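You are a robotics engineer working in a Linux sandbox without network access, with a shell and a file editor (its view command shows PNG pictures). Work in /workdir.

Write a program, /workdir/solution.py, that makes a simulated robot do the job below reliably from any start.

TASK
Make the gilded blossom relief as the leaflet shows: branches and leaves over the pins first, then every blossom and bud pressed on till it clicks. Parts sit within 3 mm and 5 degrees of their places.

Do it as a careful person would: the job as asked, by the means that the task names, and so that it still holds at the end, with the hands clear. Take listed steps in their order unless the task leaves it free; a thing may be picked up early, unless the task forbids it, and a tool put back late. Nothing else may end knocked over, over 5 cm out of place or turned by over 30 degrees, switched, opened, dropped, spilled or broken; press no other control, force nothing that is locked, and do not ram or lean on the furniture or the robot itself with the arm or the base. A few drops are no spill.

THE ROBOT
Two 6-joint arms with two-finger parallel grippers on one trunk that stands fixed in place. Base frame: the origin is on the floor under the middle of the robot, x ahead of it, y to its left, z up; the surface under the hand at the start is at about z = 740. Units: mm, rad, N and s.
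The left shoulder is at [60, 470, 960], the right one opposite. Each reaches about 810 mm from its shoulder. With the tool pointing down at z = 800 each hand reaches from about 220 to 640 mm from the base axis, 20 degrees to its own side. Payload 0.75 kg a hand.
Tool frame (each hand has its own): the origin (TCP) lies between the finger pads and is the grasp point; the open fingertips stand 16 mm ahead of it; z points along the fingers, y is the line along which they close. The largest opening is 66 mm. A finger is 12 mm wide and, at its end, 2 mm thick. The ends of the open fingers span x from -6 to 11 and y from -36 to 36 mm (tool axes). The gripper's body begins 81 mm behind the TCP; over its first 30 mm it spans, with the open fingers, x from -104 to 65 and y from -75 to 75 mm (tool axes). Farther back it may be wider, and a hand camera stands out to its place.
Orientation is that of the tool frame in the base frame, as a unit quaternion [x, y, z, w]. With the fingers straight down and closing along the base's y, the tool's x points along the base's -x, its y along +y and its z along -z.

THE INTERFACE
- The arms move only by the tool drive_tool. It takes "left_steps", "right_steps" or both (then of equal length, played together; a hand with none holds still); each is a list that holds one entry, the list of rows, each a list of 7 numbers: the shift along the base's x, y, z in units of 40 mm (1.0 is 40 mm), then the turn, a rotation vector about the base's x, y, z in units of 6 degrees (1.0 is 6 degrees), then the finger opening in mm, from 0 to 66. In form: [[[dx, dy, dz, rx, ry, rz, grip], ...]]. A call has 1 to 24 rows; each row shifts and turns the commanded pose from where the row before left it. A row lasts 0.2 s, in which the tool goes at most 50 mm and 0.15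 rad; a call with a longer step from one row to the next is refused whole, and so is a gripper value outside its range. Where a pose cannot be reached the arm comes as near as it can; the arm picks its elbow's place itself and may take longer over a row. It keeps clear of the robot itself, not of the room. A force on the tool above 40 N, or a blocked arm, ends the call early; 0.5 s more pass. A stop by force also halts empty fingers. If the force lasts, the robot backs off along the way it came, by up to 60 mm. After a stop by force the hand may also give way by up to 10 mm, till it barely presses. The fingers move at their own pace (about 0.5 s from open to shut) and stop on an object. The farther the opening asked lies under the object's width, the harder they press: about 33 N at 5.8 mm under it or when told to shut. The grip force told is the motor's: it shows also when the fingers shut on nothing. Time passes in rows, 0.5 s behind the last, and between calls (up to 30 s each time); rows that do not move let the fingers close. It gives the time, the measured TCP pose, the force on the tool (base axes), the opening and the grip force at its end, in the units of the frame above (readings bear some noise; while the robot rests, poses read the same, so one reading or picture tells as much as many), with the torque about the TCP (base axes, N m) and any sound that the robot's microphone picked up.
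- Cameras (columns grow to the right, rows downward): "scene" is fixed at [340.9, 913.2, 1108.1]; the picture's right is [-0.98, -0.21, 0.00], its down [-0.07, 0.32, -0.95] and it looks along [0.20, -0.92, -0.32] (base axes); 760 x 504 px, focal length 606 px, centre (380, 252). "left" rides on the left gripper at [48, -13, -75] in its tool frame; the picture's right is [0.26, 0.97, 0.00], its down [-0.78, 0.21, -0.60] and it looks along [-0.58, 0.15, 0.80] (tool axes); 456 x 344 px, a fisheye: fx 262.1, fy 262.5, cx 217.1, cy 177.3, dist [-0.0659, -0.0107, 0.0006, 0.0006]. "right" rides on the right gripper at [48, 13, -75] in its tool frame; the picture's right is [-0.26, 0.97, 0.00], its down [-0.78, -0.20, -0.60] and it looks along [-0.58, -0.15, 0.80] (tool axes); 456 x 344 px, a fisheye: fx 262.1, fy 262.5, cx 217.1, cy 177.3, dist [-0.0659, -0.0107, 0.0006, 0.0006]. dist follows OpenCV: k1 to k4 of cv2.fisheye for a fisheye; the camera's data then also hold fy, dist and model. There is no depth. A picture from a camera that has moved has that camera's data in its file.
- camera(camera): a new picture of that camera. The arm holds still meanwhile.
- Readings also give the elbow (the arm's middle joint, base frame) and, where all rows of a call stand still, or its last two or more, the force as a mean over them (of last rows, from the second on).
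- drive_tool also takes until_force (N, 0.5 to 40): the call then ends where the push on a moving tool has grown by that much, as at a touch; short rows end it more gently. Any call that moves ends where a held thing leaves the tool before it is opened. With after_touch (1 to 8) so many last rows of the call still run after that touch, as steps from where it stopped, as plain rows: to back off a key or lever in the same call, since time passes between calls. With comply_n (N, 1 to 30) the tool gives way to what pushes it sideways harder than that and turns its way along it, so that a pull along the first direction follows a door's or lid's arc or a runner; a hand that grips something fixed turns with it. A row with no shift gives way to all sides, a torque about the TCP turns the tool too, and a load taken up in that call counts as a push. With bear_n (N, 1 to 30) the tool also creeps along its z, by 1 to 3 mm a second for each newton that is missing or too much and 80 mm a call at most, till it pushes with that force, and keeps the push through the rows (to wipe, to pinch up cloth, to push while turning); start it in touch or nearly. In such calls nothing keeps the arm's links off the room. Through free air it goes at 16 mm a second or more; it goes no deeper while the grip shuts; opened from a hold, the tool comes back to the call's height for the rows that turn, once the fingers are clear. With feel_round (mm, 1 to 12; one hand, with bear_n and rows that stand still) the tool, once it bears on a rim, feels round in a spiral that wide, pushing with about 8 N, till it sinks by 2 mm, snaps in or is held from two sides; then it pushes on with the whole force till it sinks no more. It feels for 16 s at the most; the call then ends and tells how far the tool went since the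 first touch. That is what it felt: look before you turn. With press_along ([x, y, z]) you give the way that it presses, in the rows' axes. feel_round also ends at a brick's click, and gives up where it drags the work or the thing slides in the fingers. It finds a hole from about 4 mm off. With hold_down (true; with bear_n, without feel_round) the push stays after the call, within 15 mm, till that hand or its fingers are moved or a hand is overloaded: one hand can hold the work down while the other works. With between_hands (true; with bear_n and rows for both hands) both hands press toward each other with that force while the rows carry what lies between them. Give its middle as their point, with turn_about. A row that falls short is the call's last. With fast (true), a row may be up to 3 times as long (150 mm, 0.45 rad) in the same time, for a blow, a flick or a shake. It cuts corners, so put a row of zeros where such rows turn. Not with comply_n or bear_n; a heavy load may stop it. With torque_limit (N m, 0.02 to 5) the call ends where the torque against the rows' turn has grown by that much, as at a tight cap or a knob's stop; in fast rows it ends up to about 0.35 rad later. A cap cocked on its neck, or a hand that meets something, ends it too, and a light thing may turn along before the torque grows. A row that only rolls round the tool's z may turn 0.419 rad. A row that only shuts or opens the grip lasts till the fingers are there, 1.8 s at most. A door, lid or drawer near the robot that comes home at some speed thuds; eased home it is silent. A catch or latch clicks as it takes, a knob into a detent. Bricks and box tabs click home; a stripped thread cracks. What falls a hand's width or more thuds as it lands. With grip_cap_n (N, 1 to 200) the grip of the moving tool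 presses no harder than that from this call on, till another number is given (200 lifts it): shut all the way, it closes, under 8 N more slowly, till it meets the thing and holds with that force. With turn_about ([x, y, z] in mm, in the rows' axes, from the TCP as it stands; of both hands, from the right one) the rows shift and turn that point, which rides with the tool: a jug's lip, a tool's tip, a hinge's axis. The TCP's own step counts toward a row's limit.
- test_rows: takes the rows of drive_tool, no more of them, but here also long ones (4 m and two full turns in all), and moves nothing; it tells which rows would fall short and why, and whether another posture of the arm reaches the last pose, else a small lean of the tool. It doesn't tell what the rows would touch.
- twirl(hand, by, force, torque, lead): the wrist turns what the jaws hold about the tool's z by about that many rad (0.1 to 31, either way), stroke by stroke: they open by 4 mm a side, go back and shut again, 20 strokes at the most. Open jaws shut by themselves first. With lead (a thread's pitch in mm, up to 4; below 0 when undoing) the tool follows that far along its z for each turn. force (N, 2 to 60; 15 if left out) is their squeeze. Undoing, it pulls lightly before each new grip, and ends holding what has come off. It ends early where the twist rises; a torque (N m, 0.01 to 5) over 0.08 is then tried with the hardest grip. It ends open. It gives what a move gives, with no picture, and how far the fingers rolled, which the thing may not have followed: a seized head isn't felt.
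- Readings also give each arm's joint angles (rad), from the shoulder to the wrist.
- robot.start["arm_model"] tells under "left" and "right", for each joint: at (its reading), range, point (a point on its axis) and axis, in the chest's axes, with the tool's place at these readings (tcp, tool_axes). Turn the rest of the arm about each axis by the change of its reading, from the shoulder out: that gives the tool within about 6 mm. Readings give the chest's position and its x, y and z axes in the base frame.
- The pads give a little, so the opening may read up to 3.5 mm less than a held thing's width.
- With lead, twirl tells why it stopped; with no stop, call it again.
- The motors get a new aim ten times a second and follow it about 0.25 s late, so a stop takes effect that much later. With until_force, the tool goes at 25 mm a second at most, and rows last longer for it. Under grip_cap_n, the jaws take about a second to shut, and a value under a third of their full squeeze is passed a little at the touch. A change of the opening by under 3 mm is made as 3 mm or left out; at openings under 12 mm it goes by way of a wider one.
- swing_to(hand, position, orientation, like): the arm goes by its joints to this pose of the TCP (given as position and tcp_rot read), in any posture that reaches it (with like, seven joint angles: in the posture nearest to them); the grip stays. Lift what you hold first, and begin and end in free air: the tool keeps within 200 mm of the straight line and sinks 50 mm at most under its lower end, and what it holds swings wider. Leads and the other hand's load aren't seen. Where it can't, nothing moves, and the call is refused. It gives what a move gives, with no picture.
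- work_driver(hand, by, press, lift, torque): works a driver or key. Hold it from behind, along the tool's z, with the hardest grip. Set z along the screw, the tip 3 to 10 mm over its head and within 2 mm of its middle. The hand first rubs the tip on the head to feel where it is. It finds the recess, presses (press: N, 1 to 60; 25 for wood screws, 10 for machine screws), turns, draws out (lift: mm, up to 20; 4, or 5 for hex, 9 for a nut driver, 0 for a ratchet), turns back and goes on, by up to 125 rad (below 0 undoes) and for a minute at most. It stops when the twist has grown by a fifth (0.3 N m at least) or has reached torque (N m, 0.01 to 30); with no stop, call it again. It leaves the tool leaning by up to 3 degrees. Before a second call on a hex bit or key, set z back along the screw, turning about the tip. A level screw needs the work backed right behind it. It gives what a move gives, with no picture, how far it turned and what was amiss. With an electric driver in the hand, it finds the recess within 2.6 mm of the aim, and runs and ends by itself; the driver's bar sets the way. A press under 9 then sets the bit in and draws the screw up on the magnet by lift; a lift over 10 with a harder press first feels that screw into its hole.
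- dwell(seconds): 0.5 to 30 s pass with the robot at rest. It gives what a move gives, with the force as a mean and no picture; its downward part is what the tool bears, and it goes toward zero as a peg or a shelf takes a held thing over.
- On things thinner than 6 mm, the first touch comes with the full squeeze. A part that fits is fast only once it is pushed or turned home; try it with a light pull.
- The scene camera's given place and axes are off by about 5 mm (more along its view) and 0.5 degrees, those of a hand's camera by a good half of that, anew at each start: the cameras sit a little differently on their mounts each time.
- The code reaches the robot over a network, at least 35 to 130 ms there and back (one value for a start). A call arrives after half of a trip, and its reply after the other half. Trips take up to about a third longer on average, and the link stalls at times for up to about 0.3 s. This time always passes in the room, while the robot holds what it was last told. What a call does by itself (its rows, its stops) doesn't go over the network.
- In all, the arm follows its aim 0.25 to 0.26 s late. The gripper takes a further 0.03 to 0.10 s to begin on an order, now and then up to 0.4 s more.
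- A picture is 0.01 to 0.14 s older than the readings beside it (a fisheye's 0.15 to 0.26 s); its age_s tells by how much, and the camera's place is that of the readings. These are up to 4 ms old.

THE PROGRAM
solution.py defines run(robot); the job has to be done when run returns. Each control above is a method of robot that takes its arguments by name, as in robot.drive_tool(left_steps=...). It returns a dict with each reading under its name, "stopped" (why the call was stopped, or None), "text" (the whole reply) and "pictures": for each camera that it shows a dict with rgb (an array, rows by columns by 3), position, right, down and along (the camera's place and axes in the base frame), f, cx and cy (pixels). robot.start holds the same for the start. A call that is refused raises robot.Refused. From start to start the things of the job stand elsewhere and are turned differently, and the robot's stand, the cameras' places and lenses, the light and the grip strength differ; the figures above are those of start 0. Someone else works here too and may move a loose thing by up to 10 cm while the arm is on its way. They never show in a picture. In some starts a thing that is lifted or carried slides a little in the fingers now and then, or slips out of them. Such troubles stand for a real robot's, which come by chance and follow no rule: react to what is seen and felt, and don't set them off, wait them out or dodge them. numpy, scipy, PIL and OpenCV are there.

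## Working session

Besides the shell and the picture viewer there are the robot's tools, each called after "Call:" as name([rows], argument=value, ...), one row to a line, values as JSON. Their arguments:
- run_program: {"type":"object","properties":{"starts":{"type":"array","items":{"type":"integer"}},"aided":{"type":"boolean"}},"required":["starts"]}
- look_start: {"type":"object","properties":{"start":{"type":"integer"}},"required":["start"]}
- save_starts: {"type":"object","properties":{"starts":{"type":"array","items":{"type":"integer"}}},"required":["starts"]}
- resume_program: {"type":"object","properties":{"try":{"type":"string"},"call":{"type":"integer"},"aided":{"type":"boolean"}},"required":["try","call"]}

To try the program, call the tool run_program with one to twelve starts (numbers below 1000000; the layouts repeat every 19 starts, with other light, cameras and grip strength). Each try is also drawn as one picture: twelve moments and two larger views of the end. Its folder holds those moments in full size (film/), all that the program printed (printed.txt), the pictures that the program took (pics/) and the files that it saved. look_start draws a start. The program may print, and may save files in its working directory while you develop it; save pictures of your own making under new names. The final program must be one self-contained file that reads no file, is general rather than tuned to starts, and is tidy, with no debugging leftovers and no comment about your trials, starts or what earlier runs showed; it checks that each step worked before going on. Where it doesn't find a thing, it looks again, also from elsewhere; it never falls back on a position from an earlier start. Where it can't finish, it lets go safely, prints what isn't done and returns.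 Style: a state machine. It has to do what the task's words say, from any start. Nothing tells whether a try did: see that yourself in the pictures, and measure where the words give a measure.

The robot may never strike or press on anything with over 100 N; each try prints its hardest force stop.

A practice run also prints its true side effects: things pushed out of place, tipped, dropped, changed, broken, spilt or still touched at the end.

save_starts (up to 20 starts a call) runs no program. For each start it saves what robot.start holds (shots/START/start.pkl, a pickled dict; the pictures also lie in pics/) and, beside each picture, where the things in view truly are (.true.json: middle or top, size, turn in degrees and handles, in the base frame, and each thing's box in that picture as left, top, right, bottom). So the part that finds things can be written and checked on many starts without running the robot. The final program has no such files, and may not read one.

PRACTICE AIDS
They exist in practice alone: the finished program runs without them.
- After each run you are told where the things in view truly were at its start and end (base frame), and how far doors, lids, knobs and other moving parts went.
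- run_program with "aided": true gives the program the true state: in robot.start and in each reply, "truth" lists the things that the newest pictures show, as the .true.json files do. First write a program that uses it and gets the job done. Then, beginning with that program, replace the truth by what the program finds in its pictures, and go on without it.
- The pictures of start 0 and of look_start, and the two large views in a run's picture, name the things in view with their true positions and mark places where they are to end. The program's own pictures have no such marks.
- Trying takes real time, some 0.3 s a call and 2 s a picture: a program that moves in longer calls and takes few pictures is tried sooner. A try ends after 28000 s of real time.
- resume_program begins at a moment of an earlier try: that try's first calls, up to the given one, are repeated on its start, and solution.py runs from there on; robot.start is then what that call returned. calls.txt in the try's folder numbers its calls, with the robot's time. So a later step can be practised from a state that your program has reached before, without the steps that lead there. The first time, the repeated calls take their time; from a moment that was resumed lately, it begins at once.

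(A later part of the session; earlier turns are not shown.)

```bash
cd /workdir/dev; cat src/d_arm.py src/e_scene.py
```

```text
# ---------------------------------------------------------------- the arms

LINK_TO_TOOL = ry(np.pi / 2)
REACH = 592.
JOINTS = [0, 1, 3, 4, 5, 6]
STIFFNESS = np.array([43, 265, 227, 10, 37, 10]) * 1e3
TIP = np.array([4., 0., 14.])
OPEN = 66.


class Arm:
    """One arm's geometry and drive. `angles` are as the motors read them; `errors` turn them into true poses."""

    def __init__(self, robot, side):
        self.robot, self.side = robot, side
        self.sign = 1 if side == 'left' else -1
        model = robot.start['arm_model'][side]
        joints = np.array([model['point'][1], model['point'][3], model['point'][5], model['tcp']], float)
        self.shoulder = joints[0] + robot.start['chest position']
        self.lengths = norm(np.diff(joints, axis=0))
        self.senses, self.zeros, self.readings = np.array([-self.sign, 1, 1, -self.sign, 1, -self.sign]), 0., 0
        self.read(robot.start)
        self.aim, self.grip = self.angles + self.springs(self.angles)[0], OPEN
        self.halted, self.clicked, self.parked = False, False, False
        self.mount = inv(self.forward(self.angles)) @ Picture(robot.start['pictures'][side]).told
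        self.fingers, self.errors, self.finger_fits = inv(self.mount), np.zeros(12), []

    def forward(self, angles):
        upper = rz(angles[0]) @ ry(angles[1])
        lower = upper @ ry(angles[2])
        hand = lower @ rx(angles[3]) @ ry(angles[4]) @ rx(angles[5])
        return frame(hand @ LINK_TO_TOOL, self.shoulder + self.lengths @ [upper[:, 0], lower[:, 0], hand[:, 0]])

    def backward(self, pose):
        a, b, c = self.lengths
        wrist = pose[:3, 3] - c * pose[:3, 2] - self.shoulder
        d = min(norm(wrist), a + b - 1e-3)
        waist = np.arctan2(wrist[1], wrist[0])
        upper = -np.arctan2(wrist[2], norm(wrist[:2])) - np.arccos((a * a + d * d - b * b) / (2 * a * d))
        elbow = np.arccos((d * d - a * a - b * b) / (2 * a * b))
        m = (rz(waist) @ ry(upper + elbow)).T @ pose[:3, :3] @ LINK_TO_TOOL.T
        return np.array([waist, upper, elbow, np.arctan2(m[1, 0], -m[2, 0]), np.arccos(np.clip(m[0, 0], -1, 1)),
                         np.arctan2(m[0, 1], m[0, 2])])

    def slopes(self, angles):
        """How the tool turns and shifts, in its own axes, with each joint."""
        back = inv(self.forward(angles))
        return np.array([untwist(back @ self.forward(angles + step)) for step in np.eye(6) * 1e-5]).T / 1e-5

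    def shifts(self, point):
        """How a point of the tool shifts, in the base's axes, with each joint."""
        slopes = self.slopes(self.angles)
        return self.tool()[:3, :3] @ (slopes[3:] + np.cross(slopes[:3].T, point).T)

    def camera(self, angles, errors=None):
        errors = self.errors if errors is None else errors
        return self.forward(angles + errors[:6]) @ self.mount @ twist(errors[6:])

    def tool(self, angles=None):
        return self.camera(self.angles if angles is None else angles) @ self.fingers

    def angles_for(self, tool):
        return self.backward(tool @ inv(self.mount @ twist(self.errors[6:]) @ self.fingers)) - self.errors[:6]

    def stretch(self, tool):
        return norm(tool[:3, 3] - self.lengths[2] * tool[:3, 2] - self.shoulder)

    def reaches(self, tool):
        if not 230 < self.stretch(tool) < REACH:
            return False
        angles = self.angles_for(tool)
        return .3 < angles[4] < 2.1 and abs(angles[3]) < 1.7 and abs(angles[5]) < 2.8

    def bearing(self, point):
        return np.arctan2(point[1] - self.shoulder[1], point[0] - self.shoulder[0])

    def read(self, reply):
        """Blends the joints' readings with the tool's, which are finer in position."""
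        pose = frame(Rotation.from_quat(reply[self.side + '_tcp_rot']).as_matrix(), reply[self.side + '_position'])
        joints, angles = np.array(reply[self.side + '_joint angles'])[JOINTS] * self.senses, self.backward(pose)
        self.readings += 1
        self.zeros += (angles - joints - self.zeros) / self.readings
        weighted = self.slopes(angles) * np.repeat([.6, .006], 3)[:, None]
        self.angles = angles + np.linalg.solve(weighted.T @ weighted + np.eye(6), joints + self.zeros - angles)
        self.opening = reply[self.side + '_width']
        self.force = np.array(reply[self.side + '_wrist_force'])

    @staticmethod
    def springs(angles):
        """A joint rests at its aim less a sag, give or take its friction's slack; both grow with its load."""
        forearm = .6 * np.cos(angles[1] + angles[2])
        whole = np.cos(angles[1]) + forearm
        return (np.array([0, -.015 * whole, -.01 * forearm, 0, 0, 0]),
                np.array([.002, .003 + .008 * whole, .005, .0025, .003, .0025]))

    def learn(self, before, trust):
        """After a move in free air, a joint that went has used up its slack; that tells where its aim is."""
        sag, slack = self.springs(self.angles)
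        moved, lag = self.angles - before, self.aim - self.angles - sag
        self.aim = self.aim + trust * (np.clip(lag + np.sign(moved) * (abs(moved) > .0015), -slack, slack) - lag)

    def drive(self, aims, pace=45):
        """Leads the joints' aim through the given angles, by at most `pace` mm in a row, and rests."""
        rows, pose = [], self.forward(self.aim)
        for aim in aims:
            goal = self.forward(aim)
            move, turn = goal[:3, 3] - pose[:3, 3], logm(goal[:3, :3] @ pose[:3, :3].T)
            count = int(max(norm(move) / pace, norm(turn) / .14)) + 1
            rows += [(np.r_[move / count / 40, turn / count / (6 * DEG), self.grip].tolist(),
                      frame(expm(turn * k / count) @ pose[:3, :3], pose[:3, 3] + move * k / count))
                     for k in range(1, count + 1)]
            pose = goal
        rows.append(([0.] * 6 + [float(self.grip)], pose))
        for first in range(0, len(rows), 24):
            batch = rows[first:first + 24]
            reply = self.robot.drive_tool(**{self.side + '_steps': [[row for row, _ in batch]]})
            self.read(reply)
            self.aim, self.parked = self.backward(batch[-1][1]), False
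            self.clicked |= 'snap' in reply['text']
            self.halted = bool(reply['stopped']) or 'out of reach' in reply['text']
            if self.halted:
                self.aim = self.angles
                break

    def move(self, tools, pace=45, free=True):
        """Goes through true tool poses, with the joints' sag and slack allowed for."""
        aims, path = [], [self.angles] + [self.angles_for(tool) for tool in tools]
        for before, goal in zip(path, path[1:]):
            sag, slack = self.springs(goal)
            aims.append(goal + sag + slack * np.clip((goal - before) / .003, -1, 1))
        self.drive(aims, pace)
        if free and not self.halted:
            self.learn(path[-2], [.2, .6, .5, .3, .5, .3])

    def nudge(self, step, point=TIP, free=True):
        """Shifts a point of the tool a little. The aim isn't turned, as the arm follows turns only in jerks."""
        effect, before = self.shifts(point), self.angles
        cause = np.linalg.solve(self.slopes(before), np.vstack([np.zeros((3, 3)), self.tool()[:3, :3].T]))
        sag, slack = self.springs(self.angles)
        lag, order = np.clip(self.aim - self.angles - sag, -slack, slack), np.zeros(3)
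        for _ in range(100):
            wound = lag + cause @ order
            order += .4 * (step - effect @ (wound - np.clip(wound, -slack, slack)))
        self.drive([self.backward(shift(order) @ self.forward(self.aim))], 5)
        if free and not self.halted:
            self.learn(before, .8)

    def press(self, force, point=TIP):
        """Winds the joints up so that a point of the tool pushes straight down; a force of 0 unwinds them."""
        windup = -force * self.shifts(point)[2] / STIFFNESS
        sag, slack = self.springs(self.angles)
        aim = self.angles + sag + windup + np.clip(windup, -slack, slack)
        self.drive([(self.aim + aim) / 2, aim])

    def set_grip(self, opening):
        self.grip = min(opening, OPEN)
        self.drive([])

    def miss(self, goal, point=TIP):
        return apply(goal, point) - apply(self.tool(), point)

    def route(self, goal, points):
        """Poses on the joints' straight way to a goal, lifted so that the given points of the tool don't dip."""
        start, end = self.angles, self.angles_for(goal)
        tools = [self.tool(angles) for angles in np.linspace(start, end, int(abs(end - start).max() / .08) + 2)]
        lows = np.array([apply(tool, points)[:, 2].min() for tool in tools])
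        lifts = np.maximum(np.linspace(lows[0], lows[-1], len(lows)) - lows, 0)
        return [shift(0, 0, lift) @ tool for lift, tool in zip(lifts, tools)][1:]

    def photograph(self):
        reply = self.robot.camera(camera=self.side)
        self.clicked |= 'snap' in reply['text']
        self.drive([])
        return Picture(reply['pictures'][self.side])


# ---------------------------------------------------------------- what is known of the table

SLIDES = np.vstack([np.zeros(4), np.diag([.25, .2, 4, 4]), -np.diag([.25, .2, 4, 4])])


class Part:
    """A loose part with its pose in the base frame. It is `known` once it has been seen from near by."""

    def __init__(self, kind, pose, known=False):
        self.kind, self.pose, self.known = kind, pose, known


class Place:
    """Where a part belongs, in the panel's axes, and where the part on it has been seen."""

    def __init__(self, kind, u, v, z):
        self.kind, self.pose, self.filled, self.clicked, self.tries = kind, shift(u, v, z), None, False, 0

    @property
    def skew(self):
        return wrap(yaw_of(self.filled), self.kind.period)

    def __str__(self):
        return '%s at (%.0f, %.0f)' % (self.kind.name, *self.pose[:2, 3])


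class Hold:
    """A part's pose in the tool's axes. A picture tells its depth badly, so fits start from an anchor."""

    def __init__(self, kind, pose):
        self.kind, self.pose, self.anchor, self.depth_doubt, self.gauged = kind, pose, pose, 1., False

    def see(self, pose):
        slide = untwist(inv(self.anchor) @ pose)
        if norm(slide[:3]) > .06 or norm(slide[3:]) > 3:
            self.anchor, self.depth_doubt, self.gauged = pose, 1.5, False
        self.pose = pose

    def gauge(self, eye, lower_by):
        """Moves the part along the line of sight, since a touch has shown it to be that much lower."""
        ray = apply(inv(self.pose), eye) - [0, 0, self.kind.level]
        self.pose = self.anchor = self.pose @ shift(-lower_by * ray / ray[2])
        self.depth_doubt, self.gauged = .15, True


class View:
    def __init__(self, arm, picture):
        self.arm, self.picture, self.angles = arm, picture, arm.angles
        self.panel = None

    @property
    def camera(self):
        return self.arm.camera(self.angles)


class Scene:
    """A Kalman filter over both arms' errors and the panel's pose, and a list of the loose parts."""

    PANEL_AT = slice(24, 28)
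    ARM_DOUBT = np.r_[[.012] * 3, [.045] * 3, [.007] * 3, [2.5] * 3]
    ARM_NOISE = np.r_[[.0007] * 3, [.0015] * 3, [.0005] * 3, [.15] * 3]

    def __init__(self, arms):
        self.state = np.r_[np.zeros(24), 520, 0, 740, 0]
        self.doubt = spread(self.ARM_DOUBT, self.ARM_DOUBT, 1, 1, 1.5, .01)
        self.share = {arm: slice(12 * n, 12 * n + 12) for n, arm in enumerate(arms)}
        for arm in arms:
            arm.errors = self.state[self.share[arm]]
        self.panel_known, self.creep, self.parts = False, (0, 0), []
        self.places = [Place(kind, *kind.middle, FACE) for kind in BRANCHES]
        self.places += [Place(LEAF, u, v, FACE) for u, v in LEAF_PINS]
        self.places += [Place(kind, u, v, SHOULDER) for kind, pins in
                        ((BUD, LEAF_PINS), (PINK, PINK_PINS), (WHITE, WHITE_PINS)) for u, v in pins]

    @property
    def panel(self):
        return flat(*self.state[self.PANEL_AT])

    @property
    def table(self):
        return self.state[26]

    def relief(self, without=None):
        """The panel with what lies on it, as solids in the panel's axes."""
        return PANEL.solids + [solid for place in self.places if place.filled is not None and place is not without
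                               for solid in moved(place.kind.solids, place.filled)]

    def loosen_panel(self, distance, angle, pose=None):
        """Allows for the panel having moved, to a given pose if that is known."""
        self.doubt[self.PANEL_AT, self.PANEL_AT] += spread(distance, distance, 0, angle)
        if pose is not None:
            self.state[[24, 25, 27]] = pose[0, 3], pose[1, 3], yaw_of(pose)

    def view(self, arm, picture):
        """Finds the fingers in a new picture, which tells where the camera sits on the hand, and blots them out."""
        if arm.opening > 60 and len(arm.finger_fits) < 7:
            match = picture.match(finger_solids(arm.opening)[:2], inv(arm.mount), spread([.007] * 3, [3] * 3), widest=16)
            arm.finger_fits.append(untwist(arm.mount @ match.pose))
            arm.fingers = inv(arm.mount) @ twist(np.median(arm.finger_fits, 0))
        picture.hide((finger_solids(arm.opening), arm.fingers), 3)
        return View(arm, picture)

    def forecast(self, view, body):
        """A body's pose in the camera's axes, how it hangs on the state, and the doubt about it."""
        def seen(state):
            return inv(view.arm.camera(view.angles, state[self.share[view.arm]])) @ body(state)

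        pose, slopes = seen(self.state), np.zeros((6, 28))
        for k in np.r_[self.share[view.arm], self.PANEL_AT]:
            slopes[:, k] = untwist(inv(pose) @ seen(self.state + 1e-5 * np.eye(28)[k])) / 1e-5
        noise = slopes[:, self.share[view.arm]] * self.ARM_NOISE
        return pose, slopes, slopes @ self.doubt @ slopes.T + noise @ noise.T

    def settle_waists(self):
        """Takes the waists' errors as known, since one arm's views can't tell them from the panel's pose."""
        for k in (0, 12):
            self.doubt -= np.outer(self.doubt[k], self.doubt[k]) / (self.doubt[k, k] + 1e-9)
        self.creep = .7, .003

    def find_panel(self, view, others=(), anywhere=True):
        """Fits the panel to a view, where it was or else anywhere, and learns from that."""
        self.loosen_panel(*self.creep)
        solids = self.relief()
        match = self.fit_panel(view, self.panel, solids, others) if self.panel_known else Match(None, None)
        if match.score < .75 and anywhere:
            found = view.picture.candidates(PANEL, view.camera, self.table, (450, 0), 280, 2)
            poses = [pose @ turn for _, pose in found for turn in PANEL.turns] + [self.panel] * self.panel_known
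            best = max((self.fit_panel(view, pose, solids, others, 50) for pose in poses),
                       key=lambda rival: rival.merit, default=match)
            if best.merit > max(1.3 * match.merit, 45) and best.score > .55:
                match, self.panel_known = best, True
                self.loosen_panel(50, .5, view.camera @ match.pose)
        if match.score < .5 or match.agreeing < 30:
            return False
        before = self.state.copy()
        for _ in range(2):
            guess, slopes, doubt = self.forecast(view, lambda state: flat(*state[self.PANEL_AT]))
            gain = self.doubt @ slopes.T @ np.linalg.inv(doubt)
            self.state[:] = before + gain @ (untwist(inv(guess) @ match.pose) + slopes @ (self.state - before))
        self.doubt -= gain @ (doubt - match.covariance) @ gain.T
        self.doubt = (self.doubt + self.doubt.T) / 2
        view.panel = view.camera @ match.pose
        return True

    def fit_panel(self, view, pose, solids, others, slack=0):
        """Fits the panel near a pose; the slack is in mm, on top of the filter's doubt."""
        offset = inv(self.panel) @ pose
        guess, _, doubt = self.forecast(view, lambda state: flat(*state[self.PANEL_AT]) @ offset)
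        doubt += spread(0, 0, slack / 100, slack, slack, 0)
        pixels = 3 * view.picture.focal[0] * np.sqrt(np.trace(doubt[3:, 3:]) + 1e4 * doubt[2, 2]) / norm(guess[:3, 3])
        return view.picture.match(solids, guess, doubt, others, max(6, pixels))

    def fit_part(self, view, kind, pose, others=(), lean=.004, widest=10):
        """Fits a part that lies level near the given pose."""
        guess, _, doubt = self.forecast(view, lambda state: shift(0, 0, state[26] - self.table) @ pose)
        doubt += spread(lean, lean, .001 if kind is BUD else .15, 6, 6, 50 * lean)
        return view.picture.match(kind.solids, guess, doubt, others, widest)

    def things(self, camera, without=None):
        """The panel and the loose parts, as bodies in a camera's axes."""
        return [(self.relief(), inv(camera) @ self.panel)] + [(part.kind.solids, inv(camera) @ part.pose)
                                                              for part in self.parts if part is not without]

    def refit(self, view, part):
        """Finds a loose part again from near by; tells whether it still lies there."""
        kind, others = part.kind, self.things(view.camera, part)
        lean = .004 if kind is kind.upright else .06
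        for turn in [0, .33, -.33] if kind in (LEAF, PINK, WHITE) else [0]:
            match = self.fit_part(view, kind, part.pose @ frame(rz(turn * kind.period)), others, lean, 16)
            if match.score > (.55 if part.known else .75):
                part.pose, part.known = self.grounded(view, kind, view.camera @ match.pose), True
                return True
        return False

    def grounded(self, view, kind, pose):
        """A fit's depth is unsure, so a tumbled part near the floor is slid along the line of sight till it rests there."""
        points = apply(pose, kind.skin)
        gap = (points[:, 2] - self.table - FACE * self.on_panel(points, -3)).min()
        if kind is kind.upright or not -10 < gap < 3.5:
            return pose
        ray = pose[:3, 3] - view.camera[:3, 3]
        return shift(-gap * ray / ray[2]) @ pose

    def find_fallen(self, view, kind, middle, half):
        """Matches for a part that may lie any way up, on the table or the panel, the best first."""
        picture, camera, guesses = view.picture, view.camera, []
        others = self.things(camera)
        for solids, pose in others:
            picture.hide(([solid for solid in solids if solid.colour == kind.colour], pose), 1)
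        for lying, raised in product(attitudes(kind), (False, True)):
            if self.on_panel(np.r_[middle[:2], 0], half * (1 if raised else -1)) == raised:
                found = picture.candidates(lying, camera, self.table + raised * (FACE + 3), middle, half, 4, True)
                guesses += [(score, pose @ lying.attitude) for score, pose in found
                            if self.on_panel(pose[:3, 3], 15 if raised else -15) == raised and within_table(pose[:3, 3])]
        lean = .15 if kind in BRANCHES else .3
        matches = []
        for _, pose in sorted(guesses, key=lambda guess: -guess[0])[:30]:
            middle = shift(0, 0, kind.level)
            match = picture.match(moved(kind.solids, inv(middle)), inv(camera) @ pose @ middle,
                                  spread([lean] * 3, [5] * 3), others, 10)
            matches.append(Match(match.pose @ inv(middle), match.covariance, match.agreeing, match.visible))
        return sorted(matches, key=lambda match: -match.merit)

    def add_fallen(self, view, kind, match):
        pose = view.camera @ match.pose
        if lean_of(pose) < 12 * DEG and pose[2, 3] < self.table + 5:
            part = Part(kind, flat(*pose[:2, 3], self.table, yaw_of(pose)), True)
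        else:
            tumbled = Tumbled(kind, pose[:3, :3])
            part = Part(tumbled, self.grounded(view, tumbled, pose @ inv(tumbled.attitude)), True)
        self.parts.append(part)

    def carry_along(self, before):
        """Loose parts on the panel go with it."""
        for part in self.parts:
            if (abs((inv(before) @ part.pose)[:2, 3]) < HALF_PANEL).all():
                part.pose = self.panel @ inv(before) @ part.pose

    def check_place(self, view, place):
        """Fits the part on a place and tells whether it sits down on its pins; its turn is noted."""
        if view.panel is None:
            return False
        kind, panel = place.kind, inv(view.camera) @ view.panel
        seat = place.pose @ frame(rz(round(yaw_of(place.filled) / kind.period) * kind.period))
        doubt = spread(.03, .03, 1e-3 if kind is BUD else .05, 1, 1, 2)
        match = view.picture.match(kind.solids, panel @ seat, doubt, [(self.relief(place), panel)])
        error = inv(panel @ seat) @ match.pose
        if (match.score < .55 or match.agreeing < 25 or norm(error[:2, 3]) > 2.5 or abs(error[2, 3]) > 3
                or lean_of(error) > 4 * DEG):
            return False
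        place.filled = seat @ frame(rz(yaw_of(error) * (kind not in BRANCHES)))
        return True

    def fit_held(self, view, hold):
        """Fits a part between the fingers, near where it was gripped or, if it has slid, farther off."""
        def fit(tool_twist, slack, depth, widest):
            guess = view.arm.fingers @ shift(middle) @ twist(np.array(tool_twist, float)) @ shift(-middle) @ hold.anchor
            doubt = spread(np.array([.03, .03, 1e-3 if kind is BUD else .03, 1.5, 1.5]) * slack, depth)
            return view.picture.match(kind.solids, guess, doubt, behind, widest, shaded=True)

        kind = hold.kind
        middle = apply(hold.anchor, [0, 0, kind.level]) if kind not in BRANCHES else TIP
        behind = [(self.relief(), inv(view.camera) @ self.panel)]
        match = fit([0] * 6, 1, hold.depth_doubt, 6)
        if match.score < .75:
            rivals = [fit([0, lean, turn, x, 0, z], 3, 3, 10) for lean, turn, x, z in SLIDES]
            best = max(rivals, key=lambda rival: rival.merit)
            match = best if best.merit > 1.15 * match.merit else match
        if match.score > .45:
            hold.see(inv(view.arm.fingers) @ match.pose)
        return match.score > .45

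    def on_panel(self, point, margin=0.):
        return (abs(apply(inv(self.panel), point)[..., :2]) < HALF_PANEL + margin).all(-1)

    def tumbled(self):
        return [part for part in self.parts if part.kind is not part.kind.upright]

    def find_parts(self, view, middle, half, kinds=KINDS):
        """Updates the list of loose parts from a square of the table; gives those that were seen."""
        picture, camera, found = view.picture, view.camera, []
        panel = [(PANEL.solids[:1], inv(camera) @ self.panel)]
        for kind in kinds:
            for _, rough in picture.candidates(kind, camera, self.table, middle, half, 2 if kind in BRANCHES else 7):
                distance = norm(rough[:3, 3] - camera[:3, 3])
                if self.on_panel(rough[:3, 3]) or not within_table(rough[:3, 3]) or distance > 480:
                    continue
                match = self.fit_part(view, kind, rough, panel, widest=10 if distance < 220 else 6)
                outline = picture.focal[0] / distance * (330 if kind in BRANCHES else 2 * np.pi * kind.radius) / 1.6
                least = (.65, .45) if kind in BRANCHES else (.45, .25)
                if match.score > least[0] and match.agreeing > least[1] * outline:
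                    found.append((match.score * match.merit / outline, Part(kind, camera @ match.pose)))
        seen = []
        for _, part in sorted(found, key=lambda pair: -pair[0]):
            if not any(overlap(part, other) for other in seen + self.tumbled()):
                seen.append(part)
        for old in list(self.parts):
            points = apply(inv(camera) @ old.pose, np.c_[old.kind.discs[:, :2], old.kind.discs[:, 3] / 2])
            plain = (old.kind in kinds and (abs(old.pose[:2, 3] - middle[:2]) < half).all() and norm(points).max() < 330
                     and all(picture.shows(picture.project(points + off)).all() for off in np.vstack([np.eye(3), -np.eye(3)]) * 14))
            if plain or any(overlap(old, part) for part in seen):
                self.parts.remove(old)
        self.parts += seen
        return seen


def within_table(point):
    return 185 < point[0] < 820 and abs(point[1]) < 680


def discs_of(kind, pose):
    """A thing's covering discs in the base frame: x, y, radius, top."""
    tops = apply(pose, kind.discs[:, [0, 1, 3]])
    return np.c_[tops[:, :2], kind.discs[:, 2], tops[:, 2]]


def overlap(a, b):
    first, second = discs_of(a.kind, a.pose), discs_of(b.kind, b.pose)
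    near = norm(first[:, None, :2] - second[None, :, :2]) < .7 * (first[:, None, 2] + second[None, :, 2])
    return max(near.any(0).mean(), near.any(1).mean()) > .3 or (a.kind.upright is b.kind.upright in BRANCHES)
```

```bash
cd /workdir/dev; cat src/f_plan.py
```

```text
# ---------------------------------------------------------------- ways to hold things

TILTS = np.array([0, 10, 18, 25, 32, 38, 44]) * DEG
STEEPEST_FITTING = 26 * DEG
PIN_OPENING, PUSH_GAP = 24, 9
STAND_FRONT, STAND_TOP = 185., 836.
HAND_BODY = np.array([(x, y, -81) for x in np.linspace(-104, 65, 12) for y in np.linspace(-75, 75, 11)]
                     + [(x, y, -69) for x in (40, 53, 66) for y in np.linspace(-28, 28, 6)])


def hand_points(opening):
    """Points on the fingers' skin and under the hand's body, in the tool's axes."""
    rings = [FINGER_TIP + (FINGER_WAIST - FINGER_TIP) * share for share in (0, .08, .16, .26, .38, .55, .75, 1)]
    skin = np.vstack([np.linspace(corners[k], corners[k + 2], 5) for corners in rings for k in (0, 1)])
    skin = np.vstack([skin, FINGER_ROOT]) + [0, opening / 2, 0]
    return np.vstack([skin, skin * [1, -1, 1], HAND_BODY])


OPEN_HAND = hand_points(OPEN)


def clearance(points, discs):
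    """The least gap between points and upright columns."""
    points = points[points[:, 2] < discs[:, 3].max(initial=-1e3) + 10]
    level = norm(points[:, None, :2] - discs[None, :, :2]) - discs[:, 2]
    return np.maximum(level, points[:, None, 2] - discs[:, 3]).min(initial=10)


class Grip:
    """The tool's pose in a part's axes: the pads meet at `point`, with the fingertips at the height `tip`."""

    def __init__(self, point, heading, tilt, tip, width, cost=0.):
        turn = pointing(heading, tilt)
        depth = (point[2] - tip - 5 * np.sin(tilt)) / np.cos(tilt)
        self.tool = frame(turn, point - turn @ [3.9, 0, 16.9 - depth])
        self.tilt, self.width, self.cost = tilt, width, cost + (tilt / .3) ** 2


def grips_for(kind):
    if kind is BUD:
        return [Grip((0, 0, 8), 0, tilt, 3, 16) for tilt in TILTS]
    if kind is LEAF:
        return [Grip((0, 0, 5), heading * DEG, tilt, 1.2, 37) for heading in (7.5, 37.5) for tilt in TILTS]
    if kind not in BRANCHES:
        return [Grip((0, 0, 11), side * np.pi / 2, tilt, 3, 2 * kind.radius - 1) for side in (1, -1) for tilt in TILTS]
    grips = []
    for a, b in kind.spans:
        heading = np.arctan2(b[1] - a[1], b[0] - a[0])
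        for x, y, width, height in np.linspace(a, b, 6)[1:-1]:
            for turn in (0, np.pi) * int(height > 8 and np.hypot(x, y) < 52):
                for tilt in TILTS:
                    grip = Grip((x, y, 4.5), heading + turn, tilt, 1.2, width, (np.hypot(x, y) / 20) ** 2)
                    points = [apply(grip.tool, hand_points(width + more)) for more in (3, 12)]
                    room = clearance(np.vstack(points), kind.discs)
                    grip.cost += 3 * max(0, 1 - room)
                    grips += [grip] * int(room > .2)
    return grips


GRIPS = {kind: grips_for(kind) for kind in KINDS}


class Errand:
    """An arm takes a part with a grip, to its place or else to a free spot on the table."""

    def __init__(self, arm, part, grip, place=None, spot=None):
        self.arm, self.part, self.grip, self.place, self.spot = arm, part, grip, place, spot
        self.kind = part.kind


class Stroke:
    """An arm leads a point of the panel along a line: a pin between the fingers, or the near edge before them."""

    def __init__(self, arm, tool, handle, move, panel, pinched):
        self.arm, self.tool, self.handle, self.move, self.pinched = arm, inv(panel) @ tool, handle, move, pinched
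        self.poses = slid(panel, handle, move)


def slid(panel, handle, move):
    """The panel's poses while one point of it is led along a straight line."""
    poses = [panel]
    for _ in range(10):
        lever, step = poses[-1][:2, :2] @ handle, move[:2] / 10
        turn = (lever[0] * step[1] - lever[1] * step[0]) / (100 ** 2 + lever @ lever)
        poses.append(shift(*(step - turn * np.array([-lever[1], lever[0]])), 0) @ poses[-1] @ frame(rz(turn)))
    return poses


def distance_left(panel, goal):
    return np.hypot(apart(panel, goal), 90 * wrap(yaw_of(panel) - yaw_of(goal)))


def way_between(a, b):
    return [shift((b - a)[:3, 3] * share) @ a @ frame(rz(yaw_of(inv(a) @ b) * share)) for share in np.linspace(0, 1, 8)]


def gap_to_panel(discs, poses):
    points = np.c_[discs[:, :2], np.zeros(len(discs))]
    return min((norm(np.maximum(abs(apply(inv(pose), points)[:, :2]) - HALF_PANEL, 0)) - discs[:, 2]).min()
               for pose in poses)


def gap_to_stand(points):
    return np.maximum(points[:, 0] - STAND_FRONT, points[:, 2] - STAND_TOP).min()


class Planner:
    """Weighs tool poses by the arm's comfort and the room round the hand."""

    def __init__(self, scene, arms):
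        self.scene, self.arms = scene, arms
        self.chance = np.random.default_rng(0)

    def columns(self, without=None):
        """All that stands up from the table or the panel, as covering discs."""
        scene = self.scene
        things = [(part.kind, part.pose) for part in scene.parts if part is not without]
        things += [(place.kind, scene.panel @ place.filled) for place in scene.places
                   if place.filled is not None and place is not without]
        return np.vstack([discs_of(PANEL, scene.panel)[1:]] + [discs_of(*thing) for thing in things])

    def room(self, tool, opening, columns):
        points = apply(tool, hand_points(opening))
        local = apply(inv(self.scene.panel), points)
        beside = np.maximum((abs(local[:, :2]) - HALF_PANEL).max(1), local[:, 2] - FACE)
        room = min(clearance(points, columns[norm(columns[:, :2] - tool[:2, 3]) < 160]), gap_to_stand(points))
        return room if self.scene.on_panel(tool[:3, 3]) else min(room, beside.min())

    def strain(self, arm, tool):
        if not arm.reaches(tool):
            return np.inf
        angles = arm.angles_for(tool)
        if tool[0, 3] < 340 and gap_to_stand(apply(arm.forward(angles), OPEN_HAND)) < 1:
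            return np.inf
        return ((max(arm.stretch(tool) - 520, 0) / 25) ** 2 + (angles[5] / 1.2) ** 2 + (angles[3] / .8) ** 2
                + (max(.6 - angles[4], 0) / .2) ** 2)

    def cost(self, arm, tool, width, columns):
        room = min(self.room(tool, width + more, columns) for more in (2, 10))
        return self.strain(arm, tool) + max(6 - room, 0) ** 2 / 3 if room > .5 else np.inf

    def best_turn(self, arm, kind, hold, width, pose, columns):
        """The cost and tool pose for a hold on a part at a pose, over the turns that look alike."""
        best = np.inf, None
        tools = [pose @ turn @ hold for turn in kind.turns]
        for strain, tool in sorted(((self.strain(arm, tool), tool) for tool in tools), key=lambda pair: pair[0]):
            if strain >= best[0]:
                break
            best = min(best, (self.cost(arm, tool, width, columns), tool), key=lambda pair: pair[0])
        return best

    def costs(self, kind, pose, thing=None, steepest=np.pi):
        """For each arm and each of the kind's grips, the cost of holding it at a pose."""
        columns = self.columns(thing)
        return np.array([[self.best_turn(arm, kind, grip.tool, grip.width, pose, columns)[0]
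                          if grip.tilt < steepest else np.inf for grip in GRIPS[kind]] for arm in self.arms])

    def taking(self, part, setbacks=0):
        """The costs of taking a part; after setbacks they are shuffled a little, so that other grips get a turn."""
        own = [grip.cost + self.chance.uniform(0, 2 * setbacks) for grip in GRIPS[part.kind]]
        return self.costs(part.kind, part.pose, part) + own

    def errand(self, part, costs, **goal):
        arm, grip = np.unravel_index(costs.argmin(), costs.shape)
        return Errand(self.arms[arm], part, GRIPS[part.kind][grip], **goal)

    def fitting(self, places, setbacks):
        """The next errand for places of one kind: straight to a place if one grip will do, else by way of the table."""
        kind = places[0].kind
        parts = [part for part in self.scene.strays() or self.scene.parts if part.kind is kind]
        if not parts:
            return None
        takes = np.array([self.taking(part, setbacks) for part in parts])
        puts = np.array([self.costs(kind, self.scene.panel @ place.pose, place, STEEPEST_FITTING) for place in places])
        totals = takes[:, None] + puts[None]
        least = np.minimum(totals.min((2, 3)), 1e4)
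        i, j = min(zip(*linear_sum_assignment(least)), key=lambda pair: least[pair])
        if least[i, j] < 1e4:
            return self.errand(parts[i], totals[i, j], place=places[j])
        i = takes.min((1, 2)).argmin()
        return self.detour(parts[i], takes[i], puts.min(0), [self.scene.panel])

    def detour(self, part, take, put, panel_poses):
        """An errand to a spot from which the part can be taken again with one of the grips that `put` allows."""
        if take.min() == np.inf or put.min() == np.inf:
            return None
        first, second = (self.arms[costs.min(1).argmin()] for costs in (take, put + .01 * np.minimum(take, 50)))
        for spot in islice(self.free_spots(part, first, second, panel_poses), 30):
            there = self.costs(part.kind, spot, part)
            if (take + there).min() < take.min() + 20 and (put + there).min() < put.min() + 20:
                return self.errand(part, take + there, spot=spot)
        return None

    def free_spots(self, part, first, second, panel_poses):
        """Poses on the table with room round them, those that suit both arms first."""
        def trouble(point):
            reaches = np.array([norm((point - arm.shoulder)[:2]) for arm in (first, second)])
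            return (((reaches - 450) / 60) ** 2).sum() + norm(point - part.pose[:3, 3]) / 100

        columns = self.columns(part)
        points = [np.array([x, y, self.scene.table]) for x in range(260, 590, 25) for y in range(-575, 600, 25)]
        for point in sorted(points, key=trouble):
            swing = first.bearing(point) - first.bearing(part.pose[:3, 3])
            for turn in (0, .9, -.9) if part.kind in BRANCHES else (0,):
                spot = flat(*point, yaw_of(part.pose) + swing + turn)
                discs = discs_of(part.kind, spot)
                gaps = norm(discs[:, None, :2] - columns[None, :, :2]) - discs[:, None, 2] - columns[None, :, 2]
                if gaps.min() > 30 and gap_to_panel(discs, panel_poses) > 45 and discs[:, 0].min() > 225:
                    yield spot

    def clearing(self, panel_poses, setbacks):
        """The parts that lie in the panel's way, and an errand that takes one of them aside."""
        parts = [part for part in self.scene.parts if not self.scene.on_panel(part.pose[:3, 3])
                 and gap_to_panel(discs_of(part.kind, part.pose), panel_poses) < 20]
        for part in parts:
            gentle = np.array([[0 if grip.tilt < STEEPEST_FITTING else np.inf for grip in GRIPS[part.kind]]] * 2)
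            errand = self.detour(part, self.taking(part, setbacks), gentle, panel_poses)
            if errand:
                return parts, errand
        return parts, None

    def pull(self, goal):
        """The stroke on a pin that brings the panel nearest to a pose."""
        panel, ways = self.scene.panel, []
        for pin in PINS:
            covers = [place.kind for place in self.scene.places if place.filled is not None
                      and norm(place.kind.holes + place.pose[:2, 3] - pin).min() < 1]
            if not any(kind in CLICKING for kind in covers):
                ways += [(pin, move, apply(panel, [*pin, 30.5 if covers else 22]))
                         for move in fan(apply(goal, [*pin, 0]) - apply(panel, [*pin, 0]), 110)]
        return self.best_stroke(ways, goal, True)

    def push(self, goal):
        """The stroke on the near edge that brings the panel nearest to a pose."""
        panel = self.scene.panel
        ways = [(np.array([u, -HALF_PANEL[1]]), move, apply(panel, [u, -HALF_PANEL[1] - PUSH_GAP - 8, 11]))
                for u in range(-120, 121, 15) for move in fan((goal - panel)[:3, 3], 80)
                if move @ panel[:3, 1] > .9 * norm(move)]
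        return self.best_stroke(ways, goal, False)

    def best_stroke(self, ways, goal, pinched):
        """Ways are a handle, its move and where the fingertips start. The fingers close along the move, if they can."""
        panel, columns, best, least = self.scene.panel, self.columns(), None, np.inf
        lefts = [distance_left(slid(panel, handle, move)[-1], goal) for handle, move, _ in ways]
        for left, (handle, move, start) in sorted(zip(lefts, ways), key=lambda pair: pair[0]):
            if left > min(least, distance_left(panel, goal) - 6):
                break
            along = np.arctan2(move[1], move[0]) if pinched else yaw_of(panel) + np.pi / 2
            skews = (0, .4, -.4) if pinched else (0, .5, 1, 1.5, -.5, -1, -1.5)
            for arm, side, skew, tilt in product(self.arms, (1, -1), skews, TILTS[:5]):
                grip = Grip(start + 3 * UP, along + side * np.pi / 2 + skew, tilt, start[2], 0, 20 * pinched * skew ** 2)
                tools, opening = [grip.tool, shift(move) @ grip.tool], PIN_OPENING * pinched
                cost = left + 2 * (grip.cost + sum(self.strain(arm, tool) for tool in tools))
                if (cost < least and self.room(grip.tool, opening, columns) > (.5 if pinched else 5)
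                        and gap_to_stand(apply(tools[1], hand_points(opening))) > 8):
                    best, least = Stroke(arm, grip.tool, handle, move, panel, pinched), cost
        return best


def fan(move, longest):
    """Level moves about a wanted one."""
    move = move * (1, 1, 0)
    return [rz(turn) @ move * min(share, longest / (norm(move) + 1e-6))
            for turn in (0, .15, -.15, .3, -.3) for share in {1, 1 if norm(move) > longest else .7}]
```

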